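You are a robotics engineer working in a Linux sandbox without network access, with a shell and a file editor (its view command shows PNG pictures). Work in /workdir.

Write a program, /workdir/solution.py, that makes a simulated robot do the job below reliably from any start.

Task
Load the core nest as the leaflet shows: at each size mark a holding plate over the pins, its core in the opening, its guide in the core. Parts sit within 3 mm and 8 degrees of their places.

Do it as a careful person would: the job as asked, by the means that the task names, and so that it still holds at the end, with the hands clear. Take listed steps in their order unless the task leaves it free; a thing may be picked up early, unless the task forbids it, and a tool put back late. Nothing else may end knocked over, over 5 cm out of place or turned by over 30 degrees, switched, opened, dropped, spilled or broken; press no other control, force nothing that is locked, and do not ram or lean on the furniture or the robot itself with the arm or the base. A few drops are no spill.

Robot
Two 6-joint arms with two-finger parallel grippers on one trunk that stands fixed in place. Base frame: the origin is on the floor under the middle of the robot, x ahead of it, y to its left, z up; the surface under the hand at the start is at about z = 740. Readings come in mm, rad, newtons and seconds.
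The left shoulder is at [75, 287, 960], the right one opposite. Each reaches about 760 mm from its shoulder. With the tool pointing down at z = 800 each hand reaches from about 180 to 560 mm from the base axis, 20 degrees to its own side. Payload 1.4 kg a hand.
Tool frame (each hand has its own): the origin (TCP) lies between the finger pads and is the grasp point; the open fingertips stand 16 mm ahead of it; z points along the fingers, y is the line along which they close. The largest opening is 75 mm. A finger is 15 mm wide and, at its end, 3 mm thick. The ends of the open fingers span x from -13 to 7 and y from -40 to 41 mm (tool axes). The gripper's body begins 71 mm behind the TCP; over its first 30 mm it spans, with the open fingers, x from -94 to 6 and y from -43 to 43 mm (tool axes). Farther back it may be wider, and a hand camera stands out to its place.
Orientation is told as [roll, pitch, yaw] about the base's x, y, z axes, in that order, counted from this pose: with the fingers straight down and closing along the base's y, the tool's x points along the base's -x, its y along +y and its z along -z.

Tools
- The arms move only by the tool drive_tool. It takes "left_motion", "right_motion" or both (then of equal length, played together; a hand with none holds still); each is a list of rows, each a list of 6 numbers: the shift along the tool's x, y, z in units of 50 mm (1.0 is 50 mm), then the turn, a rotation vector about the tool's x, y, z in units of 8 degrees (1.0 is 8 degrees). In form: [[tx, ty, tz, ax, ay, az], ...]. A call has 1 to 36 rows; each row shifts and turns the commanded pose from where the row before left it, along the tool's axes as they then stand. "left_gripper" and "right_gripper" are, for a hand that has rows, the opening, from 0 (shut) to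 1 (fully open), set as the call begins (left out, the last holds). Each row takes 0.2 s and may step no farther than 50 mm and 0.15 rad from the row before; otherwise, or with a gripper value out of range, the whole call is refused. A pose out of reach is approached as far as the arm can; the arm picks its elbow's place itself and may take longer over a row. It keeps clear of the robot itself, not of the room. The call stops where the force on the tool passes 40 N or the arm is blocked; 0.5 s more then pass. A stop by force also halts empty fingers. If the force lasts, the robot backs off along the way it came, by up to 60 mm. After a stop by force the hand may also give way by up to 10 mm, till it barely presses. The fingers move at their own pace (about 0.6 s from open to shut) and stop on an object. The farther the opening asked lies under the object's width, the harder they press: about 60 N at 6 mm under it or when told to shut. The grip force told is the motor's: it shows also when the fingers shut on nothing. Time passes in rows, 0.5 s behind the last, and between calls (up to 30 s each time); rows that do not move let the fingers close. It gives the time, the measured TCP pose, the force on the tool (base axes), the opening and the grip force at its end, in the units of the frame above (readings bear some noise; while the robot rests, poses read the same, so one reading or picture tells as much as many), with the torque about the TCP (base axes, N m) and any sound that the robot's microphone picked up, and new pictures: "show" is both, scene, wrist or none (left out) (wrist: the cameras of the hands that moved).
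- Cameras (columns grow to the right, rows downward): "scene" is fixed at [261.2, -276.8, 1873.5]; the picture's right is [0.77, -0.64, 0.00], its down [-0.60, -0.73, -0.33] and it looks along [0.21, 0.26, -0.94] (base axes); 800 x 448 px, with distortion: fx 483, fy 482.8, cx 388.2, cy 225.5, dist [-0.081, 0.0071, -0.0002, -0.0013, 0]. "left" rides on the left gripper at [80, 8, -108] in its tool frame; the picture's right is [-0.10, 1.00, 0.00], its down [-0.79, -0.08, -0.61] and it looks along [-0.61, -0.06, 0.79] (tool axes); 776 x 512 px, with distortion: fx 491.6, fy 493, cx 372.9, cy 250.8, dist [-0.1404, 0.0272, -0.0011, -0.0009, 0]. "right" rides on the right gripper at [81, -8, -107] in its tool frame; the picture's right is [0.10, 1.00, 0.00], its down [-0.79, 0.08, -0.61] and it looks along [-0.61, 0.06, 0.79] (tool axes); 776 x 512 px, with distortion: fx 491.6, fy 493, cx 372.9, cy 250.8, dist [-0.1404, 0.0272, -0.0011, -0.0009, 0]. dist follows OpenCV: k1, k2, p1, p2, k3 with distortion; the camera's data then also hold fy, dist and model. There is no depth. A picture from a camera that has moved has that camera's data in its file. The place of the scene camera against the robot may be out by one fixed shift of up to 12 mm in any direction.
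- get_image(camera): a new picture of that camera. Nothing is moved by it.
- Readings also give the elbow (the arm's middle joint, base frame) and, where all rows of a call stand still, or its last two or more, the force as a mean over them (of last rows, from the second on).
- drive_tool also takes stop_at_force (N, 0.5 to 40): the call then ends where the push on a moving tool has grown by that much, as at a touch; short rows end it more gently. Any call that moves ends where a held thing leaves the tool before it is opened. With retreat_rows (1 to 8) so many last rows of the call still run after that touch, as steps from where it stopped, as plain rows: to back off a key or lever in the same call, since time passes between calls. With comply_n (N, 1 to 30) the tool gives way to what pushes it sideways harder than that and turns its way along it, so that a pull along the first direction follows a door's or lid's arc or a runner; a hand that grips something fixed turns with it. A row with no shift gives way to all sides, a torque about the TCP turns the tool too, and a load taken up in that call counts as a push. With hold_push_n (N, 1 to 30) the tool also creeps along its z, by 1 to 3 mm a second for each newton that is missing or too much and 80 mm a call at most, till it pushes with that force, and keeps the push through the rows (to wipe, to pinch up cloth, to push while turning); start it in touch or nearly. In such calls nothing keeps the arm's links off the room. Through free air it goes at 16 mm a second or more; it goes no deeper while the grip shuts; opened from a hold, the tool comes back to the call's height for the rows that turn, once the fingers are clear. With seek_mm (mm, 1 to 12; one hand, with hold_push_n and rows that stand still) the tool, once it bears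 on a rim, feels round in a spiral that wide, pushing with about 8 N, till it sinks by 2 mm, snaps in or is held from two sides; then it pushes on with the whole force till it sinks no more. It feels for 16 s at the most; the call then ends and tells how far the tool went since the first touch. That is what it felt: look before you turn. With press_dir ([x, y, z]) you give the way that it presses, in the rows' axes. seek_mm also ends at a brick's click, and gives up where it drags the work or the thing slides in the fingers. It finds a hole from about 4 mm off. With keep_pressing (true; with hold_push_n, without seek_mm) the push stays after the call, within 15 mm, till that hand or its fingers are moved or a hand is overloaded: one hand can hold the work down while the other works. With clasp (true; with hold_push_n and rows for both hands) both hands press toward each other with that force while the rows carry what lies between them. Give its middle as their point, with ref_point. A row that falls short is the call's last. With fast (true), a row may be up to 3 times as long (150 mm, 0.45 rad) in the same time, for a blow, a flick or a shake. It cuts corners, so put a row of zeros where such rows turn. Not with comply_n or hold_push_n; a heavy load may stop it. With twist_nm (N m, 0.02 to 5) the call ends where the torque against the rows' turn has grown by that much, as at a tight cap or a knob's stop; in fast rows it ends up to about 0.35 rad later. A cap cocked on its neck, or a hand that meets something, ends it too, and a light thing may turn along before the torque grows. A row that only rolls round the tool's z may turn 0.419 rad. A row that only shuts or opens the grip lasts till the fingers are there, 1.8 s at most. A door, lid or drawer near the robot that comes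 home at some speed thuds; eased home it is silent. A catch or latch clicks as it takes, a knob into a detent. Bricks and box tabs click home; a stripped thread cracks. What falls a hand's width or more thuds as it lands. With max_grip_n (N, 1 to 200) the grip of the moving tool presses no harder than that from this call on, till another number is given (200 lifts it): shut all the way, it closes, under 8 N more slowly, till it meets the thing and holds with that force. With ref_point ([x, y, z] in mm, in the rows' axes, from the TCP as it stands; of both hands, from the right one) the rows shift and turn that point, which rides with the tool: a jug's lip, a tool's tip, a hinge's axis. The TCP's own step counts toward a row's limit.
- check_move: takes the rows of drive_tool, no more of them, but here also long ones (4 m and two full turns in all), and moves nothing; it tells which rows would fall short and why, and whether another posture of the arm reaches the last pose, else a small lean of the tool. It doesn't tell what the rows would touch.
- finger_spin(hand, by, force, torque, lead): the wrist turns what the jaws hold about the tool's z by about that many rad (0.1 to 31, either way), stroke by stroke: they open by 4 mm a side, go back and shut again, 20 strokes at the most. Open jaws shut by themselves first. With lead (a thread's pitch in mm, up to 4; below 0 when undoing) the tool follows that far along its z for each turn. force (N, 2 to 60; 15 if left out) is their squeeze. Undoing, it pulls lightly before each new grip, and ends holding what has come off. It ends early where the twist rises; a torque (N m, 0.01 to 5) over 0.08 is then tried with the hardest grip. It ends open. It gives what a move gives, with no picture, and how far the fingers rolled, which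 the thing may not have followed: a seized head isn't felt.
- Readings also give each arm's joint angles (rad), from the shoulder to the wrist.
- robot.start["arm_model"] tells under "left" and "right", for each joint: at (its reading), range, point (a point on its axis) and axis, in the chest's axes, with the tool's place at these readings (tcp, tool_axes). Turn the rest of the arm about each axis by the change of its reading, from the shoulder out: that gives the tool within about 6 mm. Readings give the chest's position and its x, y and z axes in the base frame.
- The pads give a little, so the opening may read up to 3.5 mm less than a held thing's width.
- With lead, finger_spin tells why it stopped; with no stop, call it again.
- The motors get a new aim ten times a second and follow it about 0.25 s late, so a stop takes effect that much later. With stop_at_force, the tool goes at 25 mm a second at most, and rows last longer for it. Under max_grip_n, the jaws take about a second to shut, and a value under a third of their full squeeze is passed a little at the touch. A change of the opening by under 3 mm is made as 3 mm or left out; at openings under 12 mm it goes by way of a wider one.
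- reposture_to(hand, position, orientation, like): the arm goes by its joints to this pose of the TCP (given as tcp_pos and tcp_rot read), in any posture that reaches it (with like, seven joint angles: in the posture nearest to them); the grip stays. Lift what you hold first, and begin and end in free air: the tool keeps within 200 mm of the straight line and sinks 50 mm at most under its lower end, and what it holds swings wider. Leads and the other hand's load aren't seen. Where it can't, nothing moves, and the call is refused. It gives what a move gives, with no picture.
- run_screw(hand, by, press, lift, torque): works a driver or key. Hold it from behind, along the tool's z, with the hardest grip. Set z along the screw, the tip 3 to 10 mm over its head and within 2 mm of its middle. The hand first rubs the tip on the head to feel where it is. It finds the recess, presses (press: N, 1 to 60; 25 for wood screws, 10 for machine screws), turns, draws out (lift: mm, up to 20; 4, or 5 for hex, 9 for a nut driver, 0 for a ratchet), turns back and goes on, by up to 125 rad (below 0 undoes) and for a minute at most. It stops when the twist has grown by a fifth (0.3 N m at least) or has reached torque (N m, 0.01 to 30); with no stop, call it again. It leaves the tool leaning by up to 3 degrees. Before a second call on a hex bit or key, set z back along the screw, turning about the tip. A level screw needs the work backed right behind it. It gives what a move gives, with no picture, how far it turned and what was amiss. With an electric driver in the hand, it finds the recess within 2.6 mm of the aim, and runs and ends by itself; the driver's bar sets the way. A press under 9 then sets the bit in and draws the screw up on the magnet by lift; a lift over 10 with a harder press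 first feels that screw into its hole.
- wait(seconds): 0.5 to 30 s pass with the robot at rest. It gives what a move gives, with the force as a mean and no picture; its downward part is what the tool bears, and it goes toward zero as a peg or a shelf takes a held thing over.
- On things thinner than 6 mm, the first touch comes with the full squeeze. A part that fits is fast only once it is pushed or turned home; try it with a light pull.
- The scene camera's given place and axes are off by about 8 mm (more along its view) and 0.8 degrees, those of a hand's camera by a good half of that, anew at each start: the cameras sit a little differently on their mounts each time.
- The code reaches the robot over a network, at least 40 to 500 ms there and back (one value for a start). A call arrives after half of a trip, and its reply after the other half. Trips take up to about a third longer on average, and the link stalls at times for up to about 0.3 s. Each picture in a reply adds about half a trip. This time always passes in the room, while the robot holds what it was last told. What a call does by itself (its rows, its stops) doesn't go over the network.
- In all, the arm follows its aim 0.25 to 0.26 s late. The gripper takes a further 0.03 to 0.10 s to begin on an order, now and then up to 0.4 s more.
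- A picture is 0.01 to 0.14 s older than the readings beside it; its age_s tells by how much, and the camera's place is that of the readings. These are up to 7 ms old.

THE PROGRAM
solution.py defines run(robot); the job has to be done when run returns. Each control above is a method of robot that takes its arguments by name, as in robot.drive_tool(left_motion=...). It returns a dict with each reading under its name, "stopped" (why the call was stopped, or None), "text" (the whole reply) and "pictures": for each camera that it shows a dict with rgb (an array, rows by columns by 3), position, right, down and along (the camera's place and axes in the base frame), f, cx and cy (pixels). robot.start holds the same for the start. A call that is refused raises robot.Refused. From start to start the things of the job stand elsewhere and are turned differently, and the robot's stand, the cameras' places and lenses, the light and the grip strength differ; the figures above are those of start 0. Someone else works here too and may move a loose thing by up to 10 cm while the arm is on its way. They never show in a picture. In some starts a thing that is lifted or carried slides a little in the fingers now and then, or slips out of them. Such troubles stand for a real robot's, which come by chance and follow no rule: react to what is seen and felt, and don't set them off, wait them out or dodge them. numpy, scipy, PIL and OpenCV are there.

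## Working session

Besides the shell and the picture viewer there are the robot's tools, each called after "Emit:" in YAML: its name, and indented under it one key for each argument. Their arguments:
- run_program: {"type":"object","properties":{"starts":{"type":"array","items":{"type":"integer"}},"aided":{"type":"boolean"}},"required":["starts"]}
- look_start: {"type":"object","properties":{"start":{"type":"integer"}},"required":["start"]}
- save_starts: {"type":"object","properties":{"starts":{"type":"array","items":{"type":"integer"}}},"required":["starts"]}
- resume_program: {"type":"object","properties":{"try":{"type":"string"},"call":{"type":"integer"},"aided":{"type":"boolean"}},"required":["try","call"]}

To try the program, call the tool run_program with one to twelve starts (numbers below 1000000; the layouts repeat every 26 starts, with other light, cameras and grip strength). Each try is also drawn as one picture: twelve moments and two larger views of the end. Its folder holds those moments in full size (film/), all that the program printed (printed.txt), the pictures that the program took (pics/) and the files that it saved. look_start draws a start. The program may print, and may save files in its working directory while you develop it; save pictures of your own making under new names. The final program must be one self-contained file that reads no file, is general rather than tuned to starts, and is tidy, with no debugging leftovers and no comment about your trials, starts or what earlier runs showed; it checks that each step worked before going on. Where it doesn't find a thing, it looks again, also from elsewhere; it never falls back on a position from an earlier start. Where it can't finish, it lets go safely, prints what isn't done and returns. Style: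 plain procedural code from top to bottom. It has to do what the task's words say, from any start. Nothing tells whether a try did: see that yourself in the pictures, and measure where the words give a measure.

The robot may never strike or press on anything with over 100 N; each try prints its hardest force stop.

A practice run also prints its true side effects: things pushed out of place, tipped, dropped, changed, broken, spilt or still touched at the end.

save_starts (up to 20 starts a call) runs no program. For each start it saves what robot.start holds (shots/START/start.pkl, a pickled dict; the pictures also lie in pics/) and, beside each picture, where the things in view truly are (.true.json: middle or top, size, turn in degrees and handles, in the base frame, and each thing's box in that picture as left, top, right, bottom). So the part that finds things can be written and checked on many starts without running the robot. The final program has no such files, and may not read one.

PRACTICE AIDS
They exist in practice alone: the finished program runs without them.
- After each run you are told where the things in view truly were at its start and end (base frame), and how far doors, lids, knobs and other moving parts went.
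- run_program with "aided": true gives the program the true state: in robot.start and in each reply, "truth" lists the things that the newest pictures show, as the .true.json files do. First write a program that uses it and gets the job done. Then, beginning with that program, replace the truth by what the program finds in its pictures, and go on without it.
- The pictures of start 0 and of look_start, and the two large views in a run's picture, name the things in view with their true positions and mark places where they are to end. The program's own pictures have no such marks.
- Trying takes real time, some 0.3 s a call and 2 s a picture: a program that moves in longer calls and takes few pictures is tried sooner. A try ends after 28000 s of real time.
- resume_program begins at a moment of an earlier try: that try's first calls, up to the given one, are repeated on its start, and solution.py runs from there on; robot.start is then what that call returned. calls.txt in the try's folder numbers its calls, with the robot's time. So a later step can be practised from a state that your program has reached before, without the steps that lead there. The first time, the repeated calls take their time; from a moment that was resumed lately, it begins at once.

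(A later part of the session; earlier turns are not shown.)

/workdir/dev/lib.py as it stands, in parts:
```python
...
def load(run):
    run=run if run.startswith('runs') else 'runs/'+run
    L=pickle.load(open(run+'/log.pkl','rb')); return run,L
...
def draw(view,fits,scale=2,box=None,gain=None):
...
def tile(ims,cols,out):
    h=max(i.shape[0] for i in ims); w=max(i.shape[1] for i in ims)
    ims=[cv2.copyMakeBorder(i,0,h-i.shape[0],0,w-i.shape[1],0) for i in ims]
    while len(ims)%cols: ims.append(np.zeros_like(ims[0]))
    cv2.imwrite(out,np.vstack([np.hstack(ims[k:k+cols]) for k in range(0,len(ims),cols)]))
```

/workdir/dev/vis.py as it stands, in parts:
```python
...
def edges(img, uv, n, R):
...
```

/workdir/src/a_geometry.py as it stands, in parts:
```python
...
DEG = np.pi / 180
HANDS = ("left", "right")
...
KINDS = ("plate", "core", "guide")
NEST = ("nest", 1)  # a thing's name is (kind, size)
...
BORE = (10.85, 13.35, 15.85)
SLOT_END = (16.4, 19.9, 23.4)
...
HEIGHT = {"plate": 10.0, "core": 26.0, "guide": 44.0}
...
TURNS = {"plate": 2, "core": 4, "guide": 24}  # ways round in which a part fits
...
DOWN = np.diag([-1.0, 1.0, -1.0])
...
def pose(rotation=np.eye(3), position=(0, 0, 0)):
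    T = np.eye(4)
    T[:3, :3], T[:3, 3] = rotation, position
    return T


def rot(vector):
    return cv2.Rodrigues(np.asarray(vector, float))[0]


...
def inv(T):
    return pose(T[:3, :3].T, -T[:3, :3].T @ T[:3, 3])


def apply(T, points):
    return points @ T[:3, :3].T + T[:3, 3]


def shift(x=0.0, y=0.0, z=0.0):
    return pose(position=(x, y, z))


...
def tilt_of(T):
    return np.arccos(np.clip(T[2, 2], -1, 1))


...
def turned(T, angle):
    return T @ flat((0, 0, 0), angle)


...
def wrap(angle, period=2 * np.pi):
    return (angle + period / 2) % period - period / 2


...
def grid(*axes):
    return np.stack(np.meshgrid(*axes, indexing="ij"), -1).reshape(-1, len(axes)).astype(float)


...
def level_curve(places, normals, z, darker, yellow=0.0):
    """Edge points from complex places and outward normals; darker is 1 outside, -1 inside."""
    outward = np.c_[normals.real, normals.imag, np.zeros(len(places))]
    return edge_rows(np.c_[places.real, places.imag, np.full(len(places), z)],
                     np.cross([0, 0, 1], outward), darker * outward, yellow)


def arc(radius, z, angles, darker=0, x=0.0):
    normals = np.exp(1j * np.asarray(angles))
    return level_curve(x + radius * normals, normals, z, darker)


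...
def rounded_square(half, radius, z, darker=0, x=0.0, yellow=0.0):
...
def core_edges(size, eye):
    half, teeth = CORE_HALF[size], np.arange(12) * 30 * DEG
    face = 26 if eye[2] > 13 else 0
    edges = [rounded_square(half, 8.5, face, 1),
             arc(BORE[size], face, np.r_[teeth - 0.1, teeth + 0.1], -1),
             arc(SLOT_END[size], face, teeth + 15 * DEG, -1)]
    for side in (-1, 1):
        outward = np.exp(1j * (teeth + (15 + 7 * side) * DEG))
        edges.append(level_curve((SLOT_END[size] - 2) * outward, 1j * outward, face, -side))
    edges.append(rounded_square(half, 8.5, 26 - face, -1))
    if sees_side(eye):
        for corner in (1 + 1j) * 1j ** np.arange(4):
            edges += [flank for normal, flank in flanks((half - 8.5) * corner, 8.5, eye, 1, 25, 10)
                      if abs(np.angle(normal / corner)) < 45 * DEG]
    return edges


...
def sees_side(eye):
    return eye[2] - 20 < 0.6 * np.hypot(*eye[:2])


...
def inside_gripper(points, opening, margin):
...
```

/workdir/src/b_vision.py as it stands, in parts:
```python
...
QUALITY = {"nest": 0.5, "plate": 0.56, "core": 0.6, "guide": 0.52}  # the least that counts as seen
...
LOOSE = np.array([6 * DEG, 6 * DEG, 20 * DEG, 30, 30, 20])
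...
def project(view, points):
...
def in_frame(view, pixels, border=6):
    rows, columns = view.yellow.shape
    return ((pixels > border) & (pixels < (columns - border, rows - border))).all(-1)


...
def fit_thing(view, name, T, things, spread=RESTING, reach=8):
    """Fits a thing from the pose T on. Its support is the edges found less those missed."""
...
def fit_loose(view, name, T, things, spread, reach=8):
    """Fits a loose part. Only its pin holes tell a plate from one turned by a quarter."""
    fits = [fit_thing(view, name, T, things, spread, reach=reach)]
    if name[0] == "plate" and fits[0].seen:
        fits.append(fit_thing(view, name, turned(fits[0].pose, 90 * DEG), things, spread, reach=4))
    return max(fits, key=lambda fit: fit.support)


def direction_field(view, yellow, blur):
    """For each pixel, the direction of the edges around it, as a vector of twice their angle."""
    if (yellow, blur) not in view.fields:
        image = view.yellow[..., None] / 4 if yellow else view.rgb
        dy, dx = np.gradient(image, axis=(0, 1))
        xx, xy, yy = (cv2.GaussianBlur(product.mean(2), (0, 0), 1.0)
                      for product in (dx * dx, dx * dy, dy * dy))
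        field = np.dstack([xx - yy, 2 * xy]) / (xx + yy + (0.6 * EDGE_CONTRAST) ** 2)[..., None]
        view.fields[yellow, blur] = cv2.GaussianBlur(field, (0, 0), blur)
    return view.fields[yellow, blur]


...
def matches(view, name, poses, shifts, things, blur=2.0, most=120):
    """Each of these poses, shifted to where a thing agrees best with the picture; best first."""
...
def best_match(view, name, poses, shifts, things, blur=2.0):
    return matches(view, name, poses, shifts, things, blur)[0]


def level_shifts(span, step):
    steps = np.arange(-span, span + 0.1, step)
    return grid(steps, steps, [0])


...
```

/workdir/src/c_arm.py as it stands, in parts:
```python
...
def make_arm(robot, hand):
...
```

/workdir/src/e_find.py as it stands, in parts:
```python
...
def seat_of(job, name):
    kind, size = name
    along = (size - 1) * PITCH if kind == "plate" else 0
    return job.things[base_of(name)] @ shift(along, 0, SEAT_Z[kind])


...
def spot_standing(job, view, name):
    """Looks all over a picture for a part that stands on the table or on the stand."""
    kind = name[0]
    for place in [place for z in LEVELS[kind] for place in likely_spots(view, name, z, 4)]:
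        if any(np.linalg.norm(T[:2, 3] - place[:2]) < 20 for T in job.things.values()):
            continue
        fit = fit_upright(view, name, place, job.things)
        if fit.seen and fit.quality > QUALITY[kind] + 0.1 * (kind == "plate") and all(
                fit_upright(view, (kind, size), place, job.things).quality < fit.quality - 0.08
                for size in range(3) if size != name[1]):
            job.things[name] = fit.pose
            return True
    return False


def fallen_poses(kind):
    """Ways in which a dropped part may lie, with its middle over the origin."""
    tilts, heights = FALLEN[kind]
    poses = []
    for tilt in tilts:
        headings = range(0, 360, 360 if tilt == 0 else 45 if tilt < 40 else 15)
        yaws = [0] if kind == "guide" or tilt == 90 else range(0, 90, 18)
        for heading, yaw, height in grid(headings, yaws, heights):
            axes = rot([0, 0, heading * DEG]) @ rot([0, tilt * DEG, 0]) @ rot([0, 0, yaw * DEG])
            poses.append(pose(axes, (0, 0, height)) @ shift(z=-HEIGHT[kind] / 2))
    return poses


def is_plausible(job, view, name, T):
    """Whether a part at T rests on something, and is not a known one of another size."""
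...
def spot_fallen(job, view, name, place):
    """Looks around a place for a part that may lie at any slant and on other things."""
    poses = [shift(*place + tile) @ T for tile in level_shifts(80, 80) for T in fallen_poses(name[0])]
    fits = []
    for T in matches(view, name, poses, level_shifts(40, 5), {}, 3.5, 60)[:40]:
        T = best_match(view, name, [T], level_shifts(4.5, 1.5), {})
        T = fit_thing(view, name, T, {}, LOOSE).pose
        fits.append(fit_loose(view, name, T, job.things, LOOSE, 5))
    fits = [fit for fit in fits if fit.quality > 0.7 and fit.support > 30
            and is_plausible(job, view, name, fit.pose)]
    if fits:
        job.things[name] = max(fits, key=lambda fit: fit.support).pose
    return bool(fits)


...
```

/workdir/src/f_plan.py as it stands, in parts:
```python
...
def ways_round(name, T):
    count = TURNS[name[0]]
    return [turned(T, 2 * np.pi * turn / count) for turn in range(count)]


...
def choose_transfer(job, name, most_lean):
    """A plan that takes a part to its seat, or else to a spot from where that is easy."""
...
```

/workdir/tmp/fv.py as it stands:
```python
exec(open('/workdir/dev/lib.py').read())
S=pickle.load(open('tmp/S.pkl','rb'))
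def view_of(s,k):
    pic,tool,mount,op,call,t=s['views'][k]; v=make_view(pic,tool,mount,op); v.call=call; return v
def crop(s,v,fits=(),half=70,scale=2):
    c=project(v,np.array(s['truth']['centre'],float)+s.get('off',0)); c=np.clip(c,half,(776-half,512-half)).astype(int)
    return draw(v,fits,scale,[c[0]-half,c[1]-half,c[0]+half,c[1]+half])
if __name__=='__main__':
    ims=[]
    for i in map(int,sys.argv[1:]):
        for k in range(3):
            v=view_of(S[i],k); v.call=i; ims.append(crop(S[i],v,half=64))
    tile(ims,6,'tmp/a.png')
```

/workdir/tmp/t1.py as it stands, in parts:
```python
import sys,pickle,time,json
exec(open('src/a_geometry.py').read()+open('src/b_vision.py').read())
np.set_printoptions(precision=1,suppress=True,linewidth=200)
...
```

```bash
cd /workdir && export OMP_NUM_THREADS=1; cat > tmp/fq.py <<'EOF'
exec(open('/workdir/tmp/ff.py').read().split("last=[None]")[0])
def gmask(v):
    rows,cols=v.yellow.shape; p=v.picture
    px=grid(np.arange(0,rows,4),np.arange(0,cols,4))[:,::-1].copy()
    rays=np.c_[(px-(p['cx'],p['cy']))/p['f'],np.ones(len(px))]
    pts=apply(inv(v.tool)@v.camera,rays[:,None]*np.arange(50,170,4.)[:,None])
    m=inside_gripper(pts,v.opening,3).any(1).reshape(-1,len(range(0,cols,4)))
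    return cv2.resize((~m).astype(np.float32),(cols,rows))[...,None]
_df=direction_field
def direction_field(view,yellow,blur):
    if (yellow,blur) not in view.fields:
        f=_df(view,yellow,blur)
        if MASK: f=f*gmask(view)
        if CLIP: f=f/np.sqrt(np.sum(f*f,2,keepdims=True)+(CLIP/blur)**2).astype(np.float32)
        view.fields[yellow,blur]=f.astype(np.float32)
    return view.fields[yellow,blur]
MASK=int(sys.argv[1]); CLIP=float(sys.argv[2]); BL=float(sys.argv[3])
for i in map(int,sys.argv[4:]):
  s=S[i]; name=s['name']; line_=[]
  for k in range(3):
    v=view_of(s,k); place=s['place']; px=project(v,s['c'])
    if not in_frame(v,px,30): line_.append('out'); continue
    poses = [shift(*place + tile) @ T for tile in level_shifts(80, 80) for T in fallen_poses(name[0])]
    t=time.time()
    M=matches(v, name, poses, level_shifts(40, 5), {}, BL, 60)
    mid=np.array([0,0,HEIGHT[name[0]]/2])
    ok=lambda T: np.linalg.norm(project(v,apply(T,mid))-px)<14 and abs(tilt_of(T)/DEG-s['truth']['tilt'])<20
    r1=next((r for r,T in enumerate(M) if ok(T)),-1); t1=time.time()
    F=sorted([fit_thing(v,name,best_match(v,name,[T],level_shifts(4.5,1.5),{}),{},LOOSE) for T in M[:100]],key=lambda f:-f.support)
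    r2=next((r for r,f in enumerate(F) if ok(f.pose)),-1)
    line_.append('%d>%d(%.2f/%d)'%(r1,r2,F[r2].quality,F[r2].count))
  print(i,*line_,'%.1f %.1f'%(t1-t,time.time()-t1),flush=True)
EOF
(python3 tmp/fq.py 1 0.25 3.5 12 60 70 7 2 26 > tmp/o1.txt & python3 tmp/fq.py 0 0.25 3.5 12 60 70 7 2 26 > tmp/o2.txt; wait); cat tmp/o1.txt tmp/o2.txt
```

```text
12 23>1(0.44/52) out 6>0(0.72/165) 4.2 1.8
60 66>60(0.34/165) 11>47(0.38/165) 28>0(0.72/165) 4.1 1.7
70 out out 2>0(0.64/165) 4.4 1.6
7 0>0(0.87/159) 12>0(0.81/151) 1>1(0.52/81) 4.5 1.8
2 107>-1(0.14/113) 7>0(1.00/102) 105>-1(0.22/94) 4.5 1.5
26 25>0(0.69/49) 167>-1(0.17/92) 2>1(0.57/44) 4.9 1.4
12 28>12(0.44/52) out 15>0(0.72/165) 4.1 1.4
60 108>-1(0.06/159) 13>51(0.38/165) 37>0(0.72/165) 4.4 1.5
70 out out 8>0(0.64/165) 4.4 1.3
7 0>0(0.86/158) 10>0(0.81/151) 1>1(0.52/81) 4.1 1.5
2 18>0(1.00/45) 7>0(1.00/102) 33>1(0.66/99) 3.9 1.3
26 99>0(0.78/40) 6>23(0.00/13) 3>1(0.57/44) 4.2 1.4
```

```bash
cd /workdir && export OMP_NUM_THREADS=1; cat > tmp/fq2.py <<'EOF'
exec(open('/workdir/tmp/ff.py').read().split("last=[None]")[0])
ims=[]
for i in map(int,sys.argv[1:]):
  s=S[i]; name=s['name']
  for k in range(3):
    v=view_of(s,k); px=project(v,s['c']); v.call=i
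    if not in_frame(v,px,30): continue
    P=[shift(*s['c'])@pose(rot([0,0,h*DEG])@rot([0,90*DEG,0]))@shift(z=-13) for h in range(0,180,3)]
    F=[fit_thing(v,name,T,{},LOOSE,5) for T in matches(v,name,P,level_shifts(6,1),{},1.5)[:6]]
    f=max(F,key=lambda f:f.support); T=f.pose
    print(i,k,'%.2f/%d'%(f.quality,f.count),apply(T,np.array([0,0,13.]))-s['c'],tilt_of(T)/DEG,np.arctan2(T[1,2],T[0,2])/DEG,apply(inv(T),v.camera[:3,3]))
    ims.append(crop(s,v,[(name,T,{},0)],half=64,scale=3))
tile(ims,4,'tmp/a.png')
EOF
python3 tmp/fq2.py 6 12 60 70 7
```

```text
6 0 0.72/165 [-1.5  1.8 -0.6] 89.62527540380165 114.31082030063884 [-227.1  305.2   87. ]
6 1 0.81/164 [-1.8  0.  -0.8] 89.69223249170834 113.50411918360508 [-254.9  227.2  -70.7]
6 2 0.00/12 [0. 0. 0.] 90.0 0.0 [-252.7  114.3 -312.3]
12 0 0.44/52 [-2.6  3.   0.9] 89.62683489105602 6.567899355170475 [-239.7   72.1   19.4]
12 2 0.71/165 [-2.   4.7 -0. ] 90.44208601622955 7.01305072847505 [-277.5  139.3  137.7]
60 0 0.42/165 [-0.1 -1.   0. ] 90.09712503891667 172.59093675223016 [-233.5   20.6  133.9]
60 1 0.38/165 [-1.1 -6.9  6.2] 89.31684595051946 172.35268016733338 [-282.5   20.5   45.4]
60 2 0.42/164 [-1.5 -0.3  1. ] 90.01501481265915 -7.303034529757243 [-273.6  118.3  -95.1]
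70 2 0.63/165 [-0.6  1.1 -0.1] 90.76693985996656 -0.8612255375427162 [-265.9  182.5  -80.7]
7 0 0.87/158 [-2.2 -2.3  1.9] 89.81614149132533 56.866989819957745 [-234.5   29.   -95.8]
7 1 0.81/150 [-2.  -0.8 -2.5] 90.03752992692479 57.65804275642373 [-277.7 -103.2 -107.7]
7 2 0.51/86 [-11.6   6.3  24.2] 90.88456112446733 57.07920735592002 [-262.1   51.3    3.9]
```

View /workdir/tmp/a.png

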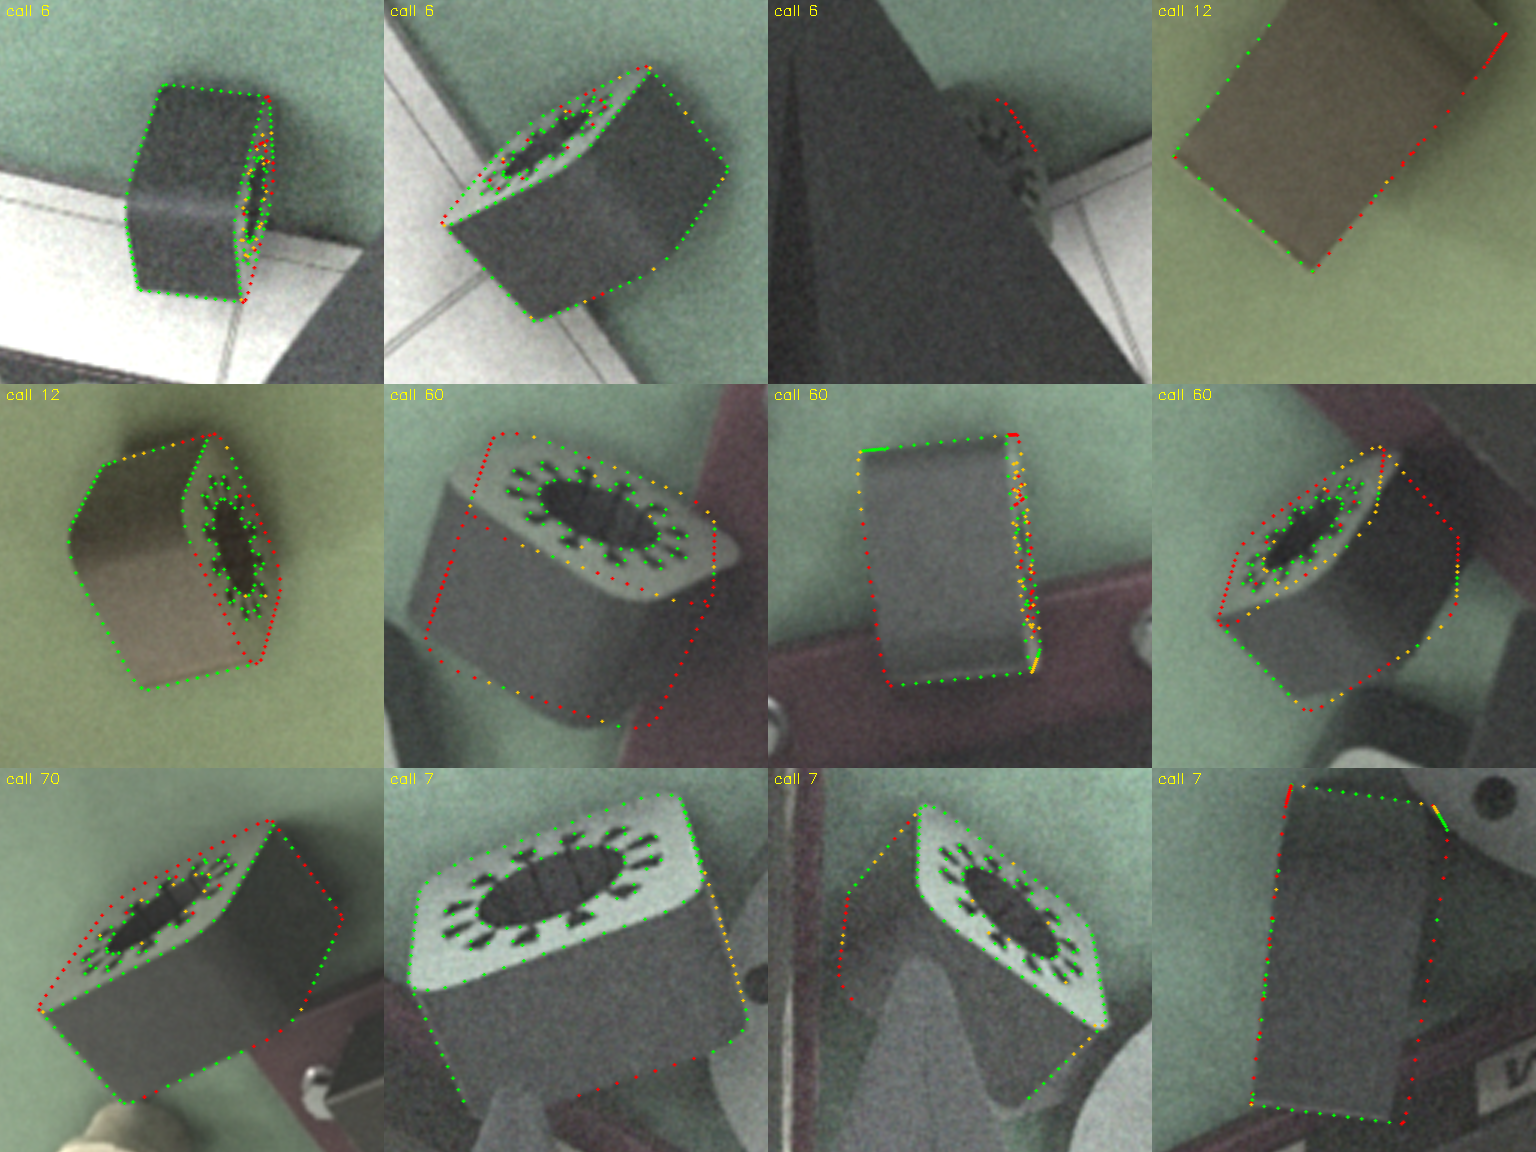

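```bash
cd /workdir && export OMP_NUM_THREADS=1; cp -r src old/src_c6a; python3 - <<'EOF'
import re
def sub(f,a,b):
    s=open(f).read(); assert s.count(a)==1,(f,a,s.count(a)); open(f,'w').write(s.replace(a,b))
sub('src/a_geometry.py','''    edges = [rounded_square(half, 8.5, face, 1),
             arc(BORE[size], face, np.r_[teeth - 0.1, teeth + 0.1], -1),
             arc(SLOT_END[size], face, teeth + 15 * DEG, -1)]
    for side in (-1, 1):
        outward = np.exp(1j * (teeth + (15 + 7 * side) * DEG))
        edges.append(level_curve((SLOT_END[size] - 2) * outward, 1j * outward, face, -side))
    edges.append(rounded_square(half, 8.5, 26 - face, -1))
''','''    edges = [rounded_square(half, 8.5, face, 0 if sees_side(eye) else 1)]
    if abs(eye[2] - face) > 0.12 * np.hypot(*eye[:2]):
        edges += [arc(BORE[size], face, np.r_[teeth - 0.1, teeth + 0.1], -1),
                  arc(SLOT_END[size], face, teeth + 15 * DEG, -1)]
        for side in (-1, 1):
            outward = np.exp(1j * (teeth + (15 + 7 * side) * DEG))
            edges.append(level_curve((SLOT_END[size] - 2) * outward, 1j * outward, face, -side))
    edges.append(rounded_square(half, 8.5, 26 - face, -1))
''')
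sub('src/b_vision.py','''        view.fields[yellow, blur] = cv2.GaussianBlur(field, (0, 0), blur)
''','''        field = cv2.GaussianBlur(field, (0, 0), blur)
        if blur > 3:  # in a wide search, a few strong edges must not outweigh many weak ones
            field /= np.hypot(np.linalg.norm(field, axis=2, keepdims=True), 0.07)
        view.fields[yellow, blur] = field
''')
sub('src/e_find.py','''        headings = range(0, 360, 360 if tilt == 0 else 45 if tilt < 40 else 15)
        yaws = [0] if kind == "guide" or tilt == 90 else range(0, 90, 18)
''','''        headings = {0: [0], 90: range(0, 180, 15)}.get(tilt, range(0, 360, 45 if tilt < 40 else 15))
        yaws = [0] if kind == "guide" else range(0, 90, 18)
''')
sub('src/e_find.py','''    fits = []
    for T in matches(view, name, poses, level_shifts(40, 5), {}, 3.5, 60)[:40]:
        T = best_match(view, name, [T], level_shifts(4.5, 1.5), {})
        T = fit_thing(view, name, T, {}, LOOSE).pose
        fits.append(fit_loose(view, name, T, job.things, LOOSE, 5))
    fits = [fit for fit in fits if fit.quality > 0.7 and fit.support > 30
            and is_plausible(job, view, name, fit.pose)]
''','''    fits = [fit_thing(view, name, best_match(view, name, [T], level_shifts(4.5, 1.5), {}), {}, LOOSE)
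            for T in matches(view, name, poses, level_shifts(40, 5), {}, 3.5, 60)[:150]]
    fits = [fit_loose(view, name, fit.pose, job.things, LOOSE, 5) for fit in fits if fit.quality > 0.35]
    fits = [fit for fit in fits if fit.quality > 0.62 and fit.support > 24
            and is_plausible(job, view, name, fit.pose)]
''')
sub('src/e_find.py','''        if fit.seen and fit.quality > QUALITY[kind] + 0.1 * (kind == "plate") and all(
''','''        if fit.quality > QUALITY[kind] + 0.1 * (kind == "plate") and fit.count >= 44 and all(
''')
EOF
python3 - <<'EOF'
import pickle
S=pickle.load(open('/workdir/tmp/S.pkl','rb'))
for kind in ('plate','core','guide'):
    print(kind,[(i,s['truth']['tilt'],round(s['truth']['centre'][2])-740) for i,s in enumerate(S) if s['name'][0]==kind])
EOF
grep -h "spotted" runs/019_*/notes.txt | grep -o "('[a-z]*'.*q .*" | sed -E "s/\('([a-z]*)', ([0-9])\).* q /\1 /" | sort | awk '{split($2,a,"/"); if(a[2]<75) print}' | tr '\n' ';'
```

```text
plate [(0, 0, 5), (5, 0, 5), (11, 0, 57), (13, 14, 57), (15, 0, 5), (22, 0, 47), (23, 0, 47), (29, 0, 5), (35, 27, 28), (41, 25, 26), (42, 6, 10), (49, 9, 55), (50, 17, 62), (51, 0, 5), (58, 14, 54), (59, 7, 63), (66, 15, 51), (67, 9, 55), (68, 22, 66)]
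core [(1, 167, 19), (6, 90, 21), (7, 90, 25), (12, 90, 21), (14, 0, 13), (16, 25, 62), (17, 180, 13), (18, 157, 25), (24, 0, 65), (25, 11, 61), (30, 17, 20), (31, 10, 19), (36, 163, 21), (37, 180, 13), (43, 9, 30), (44, 180, 13), (45, 0, 55), (52, 9, 66), (53, 0, 55), (54, 14, 65), (60, 90, 25), (61, 0, 55), (62, 0, 13), (69, 0, 13), (70, 90, 25), (71, 180, 13)]
guide [(2, 79, 56), (3, 0, 64), (4, 0, 32), (8, 0, 22), (9, 79, 17), (10, 79, 19), (19, 77, 57), (20, 50, 23), (21, 79, 19), (26, 79, 56), (27, 79, 17), (28, 79, 19), (32, 0, 64), (33, 0, 64), (34, 134, 20), (38, 79, 14), (39, 114, -724), (40, 79, 19), (46, 80, 14), (47, 79, 59), (48, 120, 17), (55, 0, 64), (56, 79, 17), (57, 39, 91), (63, 79, 56), (64, 79, 17), (65, 79, 61), (72, 79, 14), (73, 79, 59), (74, 79, 19)]
core 1.00/70;core 1.00/73;guide 0.77/56;guide 0.90/51;guide 0.91/54;guide 0.92/50;guide 0.93/46;guide 0.93/55;guide 0.94/65;plate 0.95/66;plate 0.95/73;plate 0.96/67;
```

```bash
cd /workdir && export OMP_NUM_THREADS=1; cat tmp/t4.py; (python3 tmp/ff.py a 6 7 12 60 70 1 16 18 25 30 31 36 43 52 54 11 13 22 35 41 42 49 50 58 59 66 > tmp/o1.txt & python3 tmp/ff.py b 2 9 10 19 20 21 26 27 28 34 38 40 46 47 48 56 63 64 65 72 73 74 67 68 24 45 3 4 > tmp/o2.txt; wait); cat tmp/o1.txt tmp/o2.txt
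```

```text
exec(open('/workdir/dev/lib.py').read())
sys.path.insert(0,'tmp'); from lay import truth
SH={11:-100,15:-100,2:-50,6:-50,7:-50,19:-50,13:50,18:50,10:100,23:100,12:200}
def world(i):
    rb=SimpleNamespace(start=pickle.load(open(f'shots/{i}/start.pkl','rb')))
    job=SimpleNamespace(arms=[make_arm(rb,h) for h in HANDS],things={NEST:flat((503+50*(i in(18,19)),-28+SH.get(i,0),780),-90*DEG)})
    for n,t in truth(i).items():
        w=n.split()
        if w[0] in SIZES: job.things[(w[-1],SIZES.index(w[0]))]=flat((*t['centre'][:2],t['foot_top_z'][0]),t['yaw']*DEG)
    for k,sg in ((0,-1),(1,1)): job.arms[k].keep_off=np.array([270,job.things[NEST][1,3]+sg*450])
    return job
if __name__=='__main__':
  for i in (map(int,sys.argv[1:]) if sys.argv[1:] else range(26)):
    job=world(i); out=[]; t=time.time()
    for k in KINDS:
        for s in range(3):
            n=(k,s); txt=k[0]+str(s)+':'
            for step in range(7):
                p=choose_transfer(job,n,36*DEG)
                if p is None and k=='core':
                    d=plan_drag(job,n)
                    if d:
                        txt+='D%d/%d>'%(round(np.arccos(-d.hook[2,2])/DEG),round(np.arctan2(*-d.way[1::-1])/DEG)); job.things[n]=shift(*d.way*.85)@job.things[n]; continue
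                p=p or choose_transfer(job,n,56*DEG)
                if p is None: txt+='NONE'; break
                txt+='%s%d'%(p.arm.hand[0],round(p.lean/DEG)); job.things[n]=p.end
                if p.seating: break
                txt+='>'
            job.things[n]=seat_of(job,n); out.append(txt)
    print(i,' '.join(out),'%.0fs'%(time.time()-t),flush=True)
Still running in the background as job /tmp/bash_jobs.1000/ecd35828f1b3 (pid 5796).
```

```bash
cd /workdir && cat tmp/o1.txt tmp/o2.txt
```

```text
6 ('core', 0) tilt 90 away 169 F e2 t90 q0.72/165 | F!! e249 t101 q0.68/105 | F!! e272 t73 q0.76/74 10s
7 ('core', 1) tilt 90 away 25 F e4 t90 q0.86/158 | F e3 t90 q0.81/151 | - (0.65/79 t89) 10s
12 ('core', 0) tilt 90 away 101 F!! e192 t90 q0.67/104 | - (none) | F e5 t90 q0.81/165 10s
60 ('core', 0) tilt 90 away 29 F e2 t90 q0.77/164 | F!! e82 t93 q0.74/87 | F e1 t89 q0.74/165 10s
70 ('core', 1) tilt 90 away 104 - (none) | F e4 t94 q0.97/40 | F e1 t91 q0.68/165 10s
1 ('core', 1) tilt 167 away 43 F e3 t14 q0.88/144 | F e3 t14 q0.91/134 | F e5 t13 q0.79/112 10s
16 ('core', 0) tilt 25 away 2 F e4 t26 q0.78/100 | F e4 t25 q0.83/116 | F e4 t26 q0.78/91 10s
18 ('core', 2) tilt 157 away 90 F e9 t24 q0.87/38 | F e3 t24 q0.91/130 | F e4 t24 q0.85/127 9s
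25 ('core', 2) tilt 11 away 9 F e3 t11 q0.79/104 | F e4 t11 q0.81/108 | F e3 t11 q0.73/91 9s
30 ('core', 0) tilt 17 away 7 F e4 t17 q0.94/122 | F e3 t17 q0.96/145 | F e4 t17 q0.89/133 10s
31 ('core', 2) tilt 10 away 13 F e3 t10 q0.92/138 | F e3 t10 q0.89/143 | F e3 t10 q0.94/126 9s
36 ('core', 1) tilt 163 away 105 F e3 t16 q0.92/118 | F e3 t16 q0.86/165 | F e4 t16 q1.00/104 10s
43 ('core', 0) tilt 9 away 7 F e4 t9 q0.89/121 | F e3 t8 q0.86/106 | F e7 t8 q0.84/125 10s
52 ('core', 0) tilt 9 away 14 F!! e112 t83 q0.68/78 | - (1.00/67 t8) | F!! e174 t92 q0.75/105 10s
54 ('core', 2) tilt 14 away 20 - (0.78/115 t15) | F!! e79 t96 q0.73/59 | - (0.83/127 t15) 9s
11 ('plate', 2) tilt 0 away 3 F e3 t0 q0.83/126 | F e2 t1 q0.85/143 | F e4 t0 q0.81/144 10s
13 ('plate', 2) tilt 14 away 13 F e2 t14 q0.94/141 | F e2 t14 q0.85/131 | F e4 t14 q0.83/138 9s
22 ('plate', 0) tilt 0 away 25 F e2 t0 q0.95/149 | S e4 t0 q0.87/140 | S e3 t0 q0.91/154 1s
35 ('plate', 2) tilt 27 away 24 F e5 t27 q0.90/149 | F e4 t27 q0.92/154 | F e5 t27 q0.89/140 9s
41 ('plate', 0) tilt 25 away 44 F e4 t25 q0.91/140 | F e4 t25 q0.90/164 | F e4 t25 q0.94/155 11s
42 ('plate', 1) tilt 6 away 42 S e3 t3 q0.88/136 | S e2 t4 q0.83/156 | S e5 t3 q0.82/159 1s
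49 ('plate', 0) tilt 9 away 1 F e2 t9 q0.88/126 | F e2 t8 q0.78/134 | F e2 t9 q0.85/120 12s
50 ('plate', 1) tilt 17 away 5 F e3 t16 q0.90/130 | F e4 t17 q0.90/124 | F e2 t16 q0.85/123 11s
58 ('plate', 0) tilt 14 away 11 F e3 t15 q0.85/123 | F e4 t14 q0.85/119 | F e3 t15 q0.86/133 10s
59 ('plate', 2) tilt 7 away 0 - (0.80/117 t6) | - (0.75/63 t7) | - (0.86/79 t6) 9s
66 ('plate', 0) tilt 15 away 22 F e2 t14 q0.88/132 | F e2 t14 q0.90/139 | F e5 t14 q0.88/139 11s
2 ('guide', 0) tilt 79 away 42 F e7 t82 q1.00/45 | F e4 t80 q1.00/102 | F e6 t84 q0.68/99 8s
9 ('guide', 1) tilt 79 away 170 - (none) | - (none) | - (none) 8s
10 ('guide', 2) tilt 79 away 282 - (none) | - (none) | - (0.30/92 t0) 8s
19 ('guide', 0) tilt 77 away 20 F e3 t76 q0.94/63 | F e7 t77 q0.89/38 | - (none) 8s
20 ('guide', 1) tilt 50 away 40 F e4 t51 q0.99/86 | F!! e83 t37 q0.73/66 | F e4 t50 q0.94/125 7s
21 ('guide', 2) tilt 79 away 192 - (none) | F!! e317 t129 q0.67/84 | - (none) 7s
26 ('guide', 0) tilt 79 away 13 F e6 t79 q0.90/39 | - (none) | F!! e30 t48 q0.83/47 7s
27 ('guide', 1) tilt 79 away 59 F e4 t80 q0.84/63 | F e2 t80 q0.86/103 | F e4 t80 q0.90/70 8s
28 ('guide', 2) tilt 79 away 54 F e4 t79 q0.92/112 | - (none) | F e4 t79 q0.82/126 8s
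34 ('guide', 2) tilt 134 away 34 - (0.62/66 t35) | - (0.61/62 t133) | - (0.47/85 t128) 7s
38 ('guide', 0) tilt 79 away 43 F e7 t81 q0.67/129 | - (none) | F e8 t78 q0.77/123 8s
40 ('guide', 2) tilt 79 away 121 - (none) | F e4 t80 q0.90/96 | - (none) 7s
46 ('guide', 0) tilt 80 away 120 - (none) | - (none) | F e4 t81 q0.68/81 7s
47 ('guide', 1) tilt 79 away 20 - (none) | F e4 t80 q0.98/49 | F!! e121 t44 q0.74/54 7s
48 ('guide', 2) tilt 120 away 248 - (none) | - (none) | - (none) 7s
56 ('guide', 1) tilt 79 away 38 F e2 t78 q0.92/128 | F e3 t79 q0.92/93 | F e3 t81 q0.92/103 8s
63 ('guide', 0) tilt 79 away 72 F e3 t81 q0.96/70 | F e6 t78 q0.92/49 | F e2 t79 q0.71/128 8s
64 ('guide', 1) tilt 79 away 165 - (none) | - (none) | F e2 t80 q0.79/56 8s
65 ('guide', 2) tilt 79 away 50 F e2 t80 q0.72/110 | F e5 t81 q0.78/96 | F e4 t80 q0.79/92 7s
72 ('guide', 0) tilt 79 away 221 - (none) | S!! e540 t1 q0.62/72 | - (none) 8s
73 ('guide', 1) tilt 79 away 28 F e4 t79 q0.86/104 | F e1 t81 q0.79/78 | F e5 t78 q0.91/123 8s
74 ('guide', 2) tilt 79 away 166 - (none) | S!! e518 t0 q0.59/51 | - (0.27/86 t0) 7s
67 ('plate', 1) tilt 9 away 5 F e1 t9 q0.89/139 | F e2 t9 q0.89/150 | F e1 t9 q0.87/135 12s
68 ('plate', 2) tilt 22 away 2 F e1 t22 q0.76/144 | F e3 t21 q0.84/122 | F e2 t22 q0.74/145 9s
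24 ('core', 0) tilt 0 away 7 F e4 t1 q0.76/75 | - (none) | F!! e69 t36 q0.67/93 10s
45 ('core', 2) tilt 0 away 3 F e3 t0 q0.82/94 | F e4 t0 q0.84/95 | F e5 t0 q0.81/103 10s
3 ('guide', 1) tilt 0 away 45 F e3 t1 q0.89/89 | F e4 t1 q0.82/85 | F e6 t0 q0.86/77 8s
4 ('guide', 2) tilt 0 away 31 S e3 t0 q0.89/84 | S e2 t0 q0.79/85 | S e4 t0 q0.82/80 0s
```

```bash
cd /workdir && export OMP_NUM_THREADS=1; python3 - <<'EOF'
def sub(f,a,b):
    s=open(f).read(); assert s.count(a)==1,(f,a,s.count(a)); open(f,'w').write(s.replace(a,b))
sub('src/e_find.py','fit.quality > 0.62 and fit.support > 24','fit.quality > 0.62 and fit.support > 40')
sub('src/f_plan.py','''    count = TURNS[name[0]]
    return [turned(T, 2 * np.pi * turn / count) for turn in range(count)]
''','''    """The poses in which a part looks as it does at T. A core on its side has no top."""
    count, ways = TURNS[name[0]], [T]
    if name[0] == "core" and tilt_of(T) > 45 * DEG:
        ways.append(T @ pose(DOWN, (0, 0, HEIGHT["core"])))
    return [turned(way, 2 * np.pi * turn / count) for way in ways for turn in range(count)]
''')
EOF
cat > tmp/fp.py <<'EOF'
exec(open('/workdir/tmp/ff.py').read().split("last=[None]")[0])
R={**pickle.load(open('tmp/Ra.pkl','rb')),**pickle.load(open('tmp/Rb.pkl','rb'))}
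def job_of(s):
    i=int(s['run'].split('start')[1])%26
    rb=SimpleNamespace(start=pickle.load(open(f'shots/{i}/start.pkl','rb')))
    job=SimpleNamespace(arms=[make_arm(rb,h) for h in HANDS],things=dict(s['things']))
    for k,sg in ((0,-1),(1,1)): job.arms[k].keep_off=np.array([270,job.things[NEST][1,3]+sg*450])
    return job
def true_pose(i):
    s=S[i]; mid=np.array([0,0,HEIGHT[s['name'][0]]/2])
    P=[R[i,k] for k in range(3) if (i,k) in R and np.linalg.norm(apply(R[i,k],mid)-s['c'])<8 and abs(wrap(tilt_of(R[i,k])-s['truth']['tilt']*DEG,np.pi))<6*DEG or (i,k) in R and s['truth']['tilt']>150]
    return P[0] if P else None
if __name__=='__main__':
  for i in sorted({i for i,k in R}):
    if i%2!=int(sys.argv[1]): continue
    s=S[i]; n=s['name']; T=true_pose(i)
    if T is None: continue
    job=job_of(s); job.things[n]=T; t=time.time()
    for k in KINDS[:KINDS.index(n[0])]: job.things[k,n[1]]=seat_of(job,(k,n[1]))
    p=choose_transfer(job,n,36*DEG) or choose_transfer(job,n,56*DEG)
    rel=apply(inv(job.things[NEST]),T[:3,3])
    print(i,n,'tilt %.0f head %.0f'%(tilt_of(T)/DEG,np.arctan2(T[1,2],T[0,2])/DEG),rel.round(),p and (p.arm.hand,round(p.lean/DEG),p.seating),'%.0fs'%(time.time()-t),flush=True)
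EOF
(python3 tmp/fp.py 0 > tmp/o1.txt & python3 tmp/fp.py 1 > tmp/o2.txt; wait); cat tmp/o1.txt tmp/o2.txt | sort -k2,2 -k1,1n
```

```text
1 ('core', 1) tilt 14 head -85 [ -96. -110.  -35.] ('right', 16, True) 0s
6 ('core', 0) tilt 90 head 114 [ 89. 174. -22.] None 1s
7 ('core', 1) tilt 90 head 57 [  66. -109.  -15.] ('right', -40, False) 2s
12 ('core', 0) tilt 90 head 7 [-146. -221.  -21.] None 1s
16 ('core', 0) tilt 26 head 16 [167.  12.  10.] ('right', 40, False) 1s
18 ('core', 2) tilt 24 head -55 [  67. -173.  -22.] ('right', 0, True) 0s
24 ('core', 0) tilt 1 head -156 [-28. -33.  13.] ('left', 16, True) 0s
25 ('core', 2) tilt 11 head -56 [161.  -8.   8.] ('right', 0, True) 0s
30 ('core', 0) tilt 17 head 71 [ -57. -143.  -32.] ('left', 16, True) 0s
31 ('core', 2) tilt 10 head -70 [  -3. -115.  -34.] ('right', 0, True) 0s
36 ('core', 1) tilt 16 head 122 [  68. -118.  -31.] ('left', 0, True) 0s
43 ('core', 0) tilt 9 head 161 [ 139. -193.  -22.] ('left', 0, True) 0s
45 ('core', 2) tilt 0 head -102 [115. -40.   2.] ('right', 0, True) 0s
52 ('core', 0) tilt 8 head 117 [ -7. -33.  12.] ('left', 12, True) 0s
54 ('core', 2) tilt 15 head 177 [ 46. -64.  11.] ('right', 0, True) 0s
60 ('core', 0) tilt 90 head 173 [234.   3. -16.] ('right', -44, False) 1s
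70 ('core', 1) tilt 94 head -2 [ 203. -110.  -18.] ('right', -36, False) 2s
2 ('guide', 0) tilt 82 head 56 [133.  -2.  15.] None 2s
3 ('guide', 1) tilt 1 head -67 [22. -8.  3.] ('right', 16, True) 0s
4 ('guide', 2) tilt 0 head 2 [-166.  -93.  -32.] ('left', 0, False) 1s
19 ('guide', 0) tilt 76 head -157 [-16.   5.  11.] ('left', 40, False) 3s
20 ('guide', 1) tilt 51 head -69 [  -6. -120.  -30.] ('right', 24, True) 0s
26 ('guide', 0) tilt 79 head -38 [-11. -12.  15.] None 2s
27 ('guide', 1) tilt 80 head -55 [ -16. -149.  -27.] ('right', -48, False) 1s
28 ('guide', 2) tilt 79 head -169 [ 32. -72. -24.] ('right', -28, False) 1s
34 ('guide', 2) tilt 133 head 69 [-27. -85.  -6.] None 2s
38 ('guide', 0) tilt 81 head 113 [ 273. -155.  -31.] ('right', -36, False) 1s
40 ('guide', 2) tilt 80 head 87 [ 84.  89. -28.] None 6s
46 ('guide', 0) tilt 81 head 175 [298. -76. -34.] ('right', -36, False) 1s
47 ('guide', 1) tilt 80 head 50 [132.  16.  14.] ('left', 56, False) 6s
56 ('guide', 1) tilt 78 head -85 [  76. -167.  -28.] ('right', -28, False) 3s
63 ('guide', 0) tilt 81 head 67 [103.  25.  13.] None 2s
64 ('guide', 1) tilt 80 head 76 [ 22. 136. -29.] None 7s
65 ('guide', 2) tilt 80 head 172 [ 92. -10.  17.] ('right', -28, False) 1s
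73 ('guide', 1) tilt 79 head -177 [-121.   18.   14.] ('left', -32, False) 3s
11 ('plate', 2) tilt 0 head -108 [-71.   2.  12.] ('right', 0, True) 0s
13 ('plate', 2) tilt 14 head 157 [-15. -38.  12.] ('right', 0, True) 0s
22 ('plate', 0) tilt 0 head -116 [107. -52.   1.] ('right', 0, False) 1s
35 ('plate', 2) tilt 27 head 178 [ 54. -99. -15.] ('right', 8, True) 0s
41 ('plate', 0) tilt 25 head 177 [ -85. -107.  -19.] ('left', 0, True) 0s
42 ('plate', 1) tilt 3 head 180 [ 146. -120.  -35.] ('left', 12, True) 0s
49 ('plate', 0) tilt 9 head 101 [ 36. -20.   9.] ('left', 16, True) 0s
50 ('plate', 1) tilt 16 head -110 [117. -26.  15.] ('right', 4, True) 0s
58 ('plate', 0) tilt 15 head 179 [-85. -35.   9.] ('left', 0, True) 0s
59 ('plate', 2) tilt 6 head -35 [-20.  17.  18.] ('right', -20, False) 1s
66 ('plate', 0) tilt 14 head 175 [-55. -46.   5.] ('left', 0, True) 0s
67 ('plate', 1) tilt 9 head -99 [ 92. -12.   8.] ('right', 8, True) 0s
68 ('plate', 2) tilt 22 head 43 [51. 15. 20.] ('left', 36, False) 1s
```

```bash
cd /workdir && cat tmp/leaf.py | head -30; python3 - <<'EOF'
import json,glob
for i in (0,1,2,5,12,18,26):
    fs=glob.glob(f'/workdir/shots/{i}/pics/*scene*.true.json')
    if not fs: continue
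    t=json.load(open(fs[0])); t=t if isinstance(t,list) else t.get('things',t)
    print(i,[ (x['name'],x.get('centre'),x.get('size')) for x in t if not any(k in x['name'] for k in('guide','core','plate'))])
EOF
```

```text
import json,glob,numpy as np
for st in range(26):
    T={}
    for f in glob.glob(f'/workdir/shots/{st}/pics/*.true.json'):
        d=json.load(open(f)); d=d if isinstance(d,list) else d.get('things',d)
        for t in d: T.setdefault(t['name'],t)
    l=[t for n,t in T.items() if 'leaflet' in n]; n=[t for k,t in T.items() if 'nest' in k]
    print(st,[{k:v for k,v in t.items() if k in('middle','top','size','turn_deg','turn','turned')} for t in l],[t.get('middle') for t in n])
0 [('coil keeper', [505.0, -665.0, 749.0], [84.0, 84.0, 18.0])]
1 []
2 [('coil keeper', [505.0, -715.0, 749.0], [84.0, 84.0, 18.0])]
5 [('coil keeper', [505.0, -665.0, 749.0], [84.0, 84.0, 18.0]), ('blue coil', [505.0, -765.0, 750.0], [42.0, 48.0, 20.0])]
12 [('coil keeper', [505.0, -465.0, 749.0], [84.0, 84.0, 18.0]), ('blue coil', [505.0, -565.0, 750.0], [42.0, 48.0, 20.0]), ('red coil', [490.0, -650.0, 750.0], [42.0, 48.0, 20.0]), ('red coil', [605.0, -470.0, 750.0], [42.0, 48.0, 20.0]), ('yellow coil', [595.0, -550.0, 750.0], [42.0, 48.0, 20.0]), ('yellow coil', [585.0, -635.0, 750.0], [42.0, 48.0, 20.0])]
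18 [('coil keeper', [555.0, -615.0, 749.0], [84.0, 84.0, 18.0])]
26 [('coil keeper', [505.0, -665.0, 749.0], [84.0, 84.0, 18.0]), ('blue coil', [505.0, -765.0, 750.0], [42.0, 48.0, 20.0])]
```

```bash
cd /workdir && export OMP_NUM_THREADS=1; cat > tmp/fq3.py <<'EOF'
exec(open('/workdir/tmp/ff.py').read().split("last=[None]")[0])
s=S[6]; ims=[draw(view_of(s,k),[],1) for k in range(3)]+[draw(view_of(S[64],2),[],1)]
tile(ims,2,'tmp/a.png'); print(s['run'],s['truth'],s['things'][NEST][:3,3])
EOF
python3 tmp/fq3.py
```

```text
runs/020_start27 {'name': 'small square core', 'centre': [673.0, -104.0, 761.0], 'size': [42.0, 42.0, 26.0], 'yaw': -169.0, 'tilt': 90, 'foot_top_z': [740.0, 782.0]} [500.4 -13.8 782. ]
```

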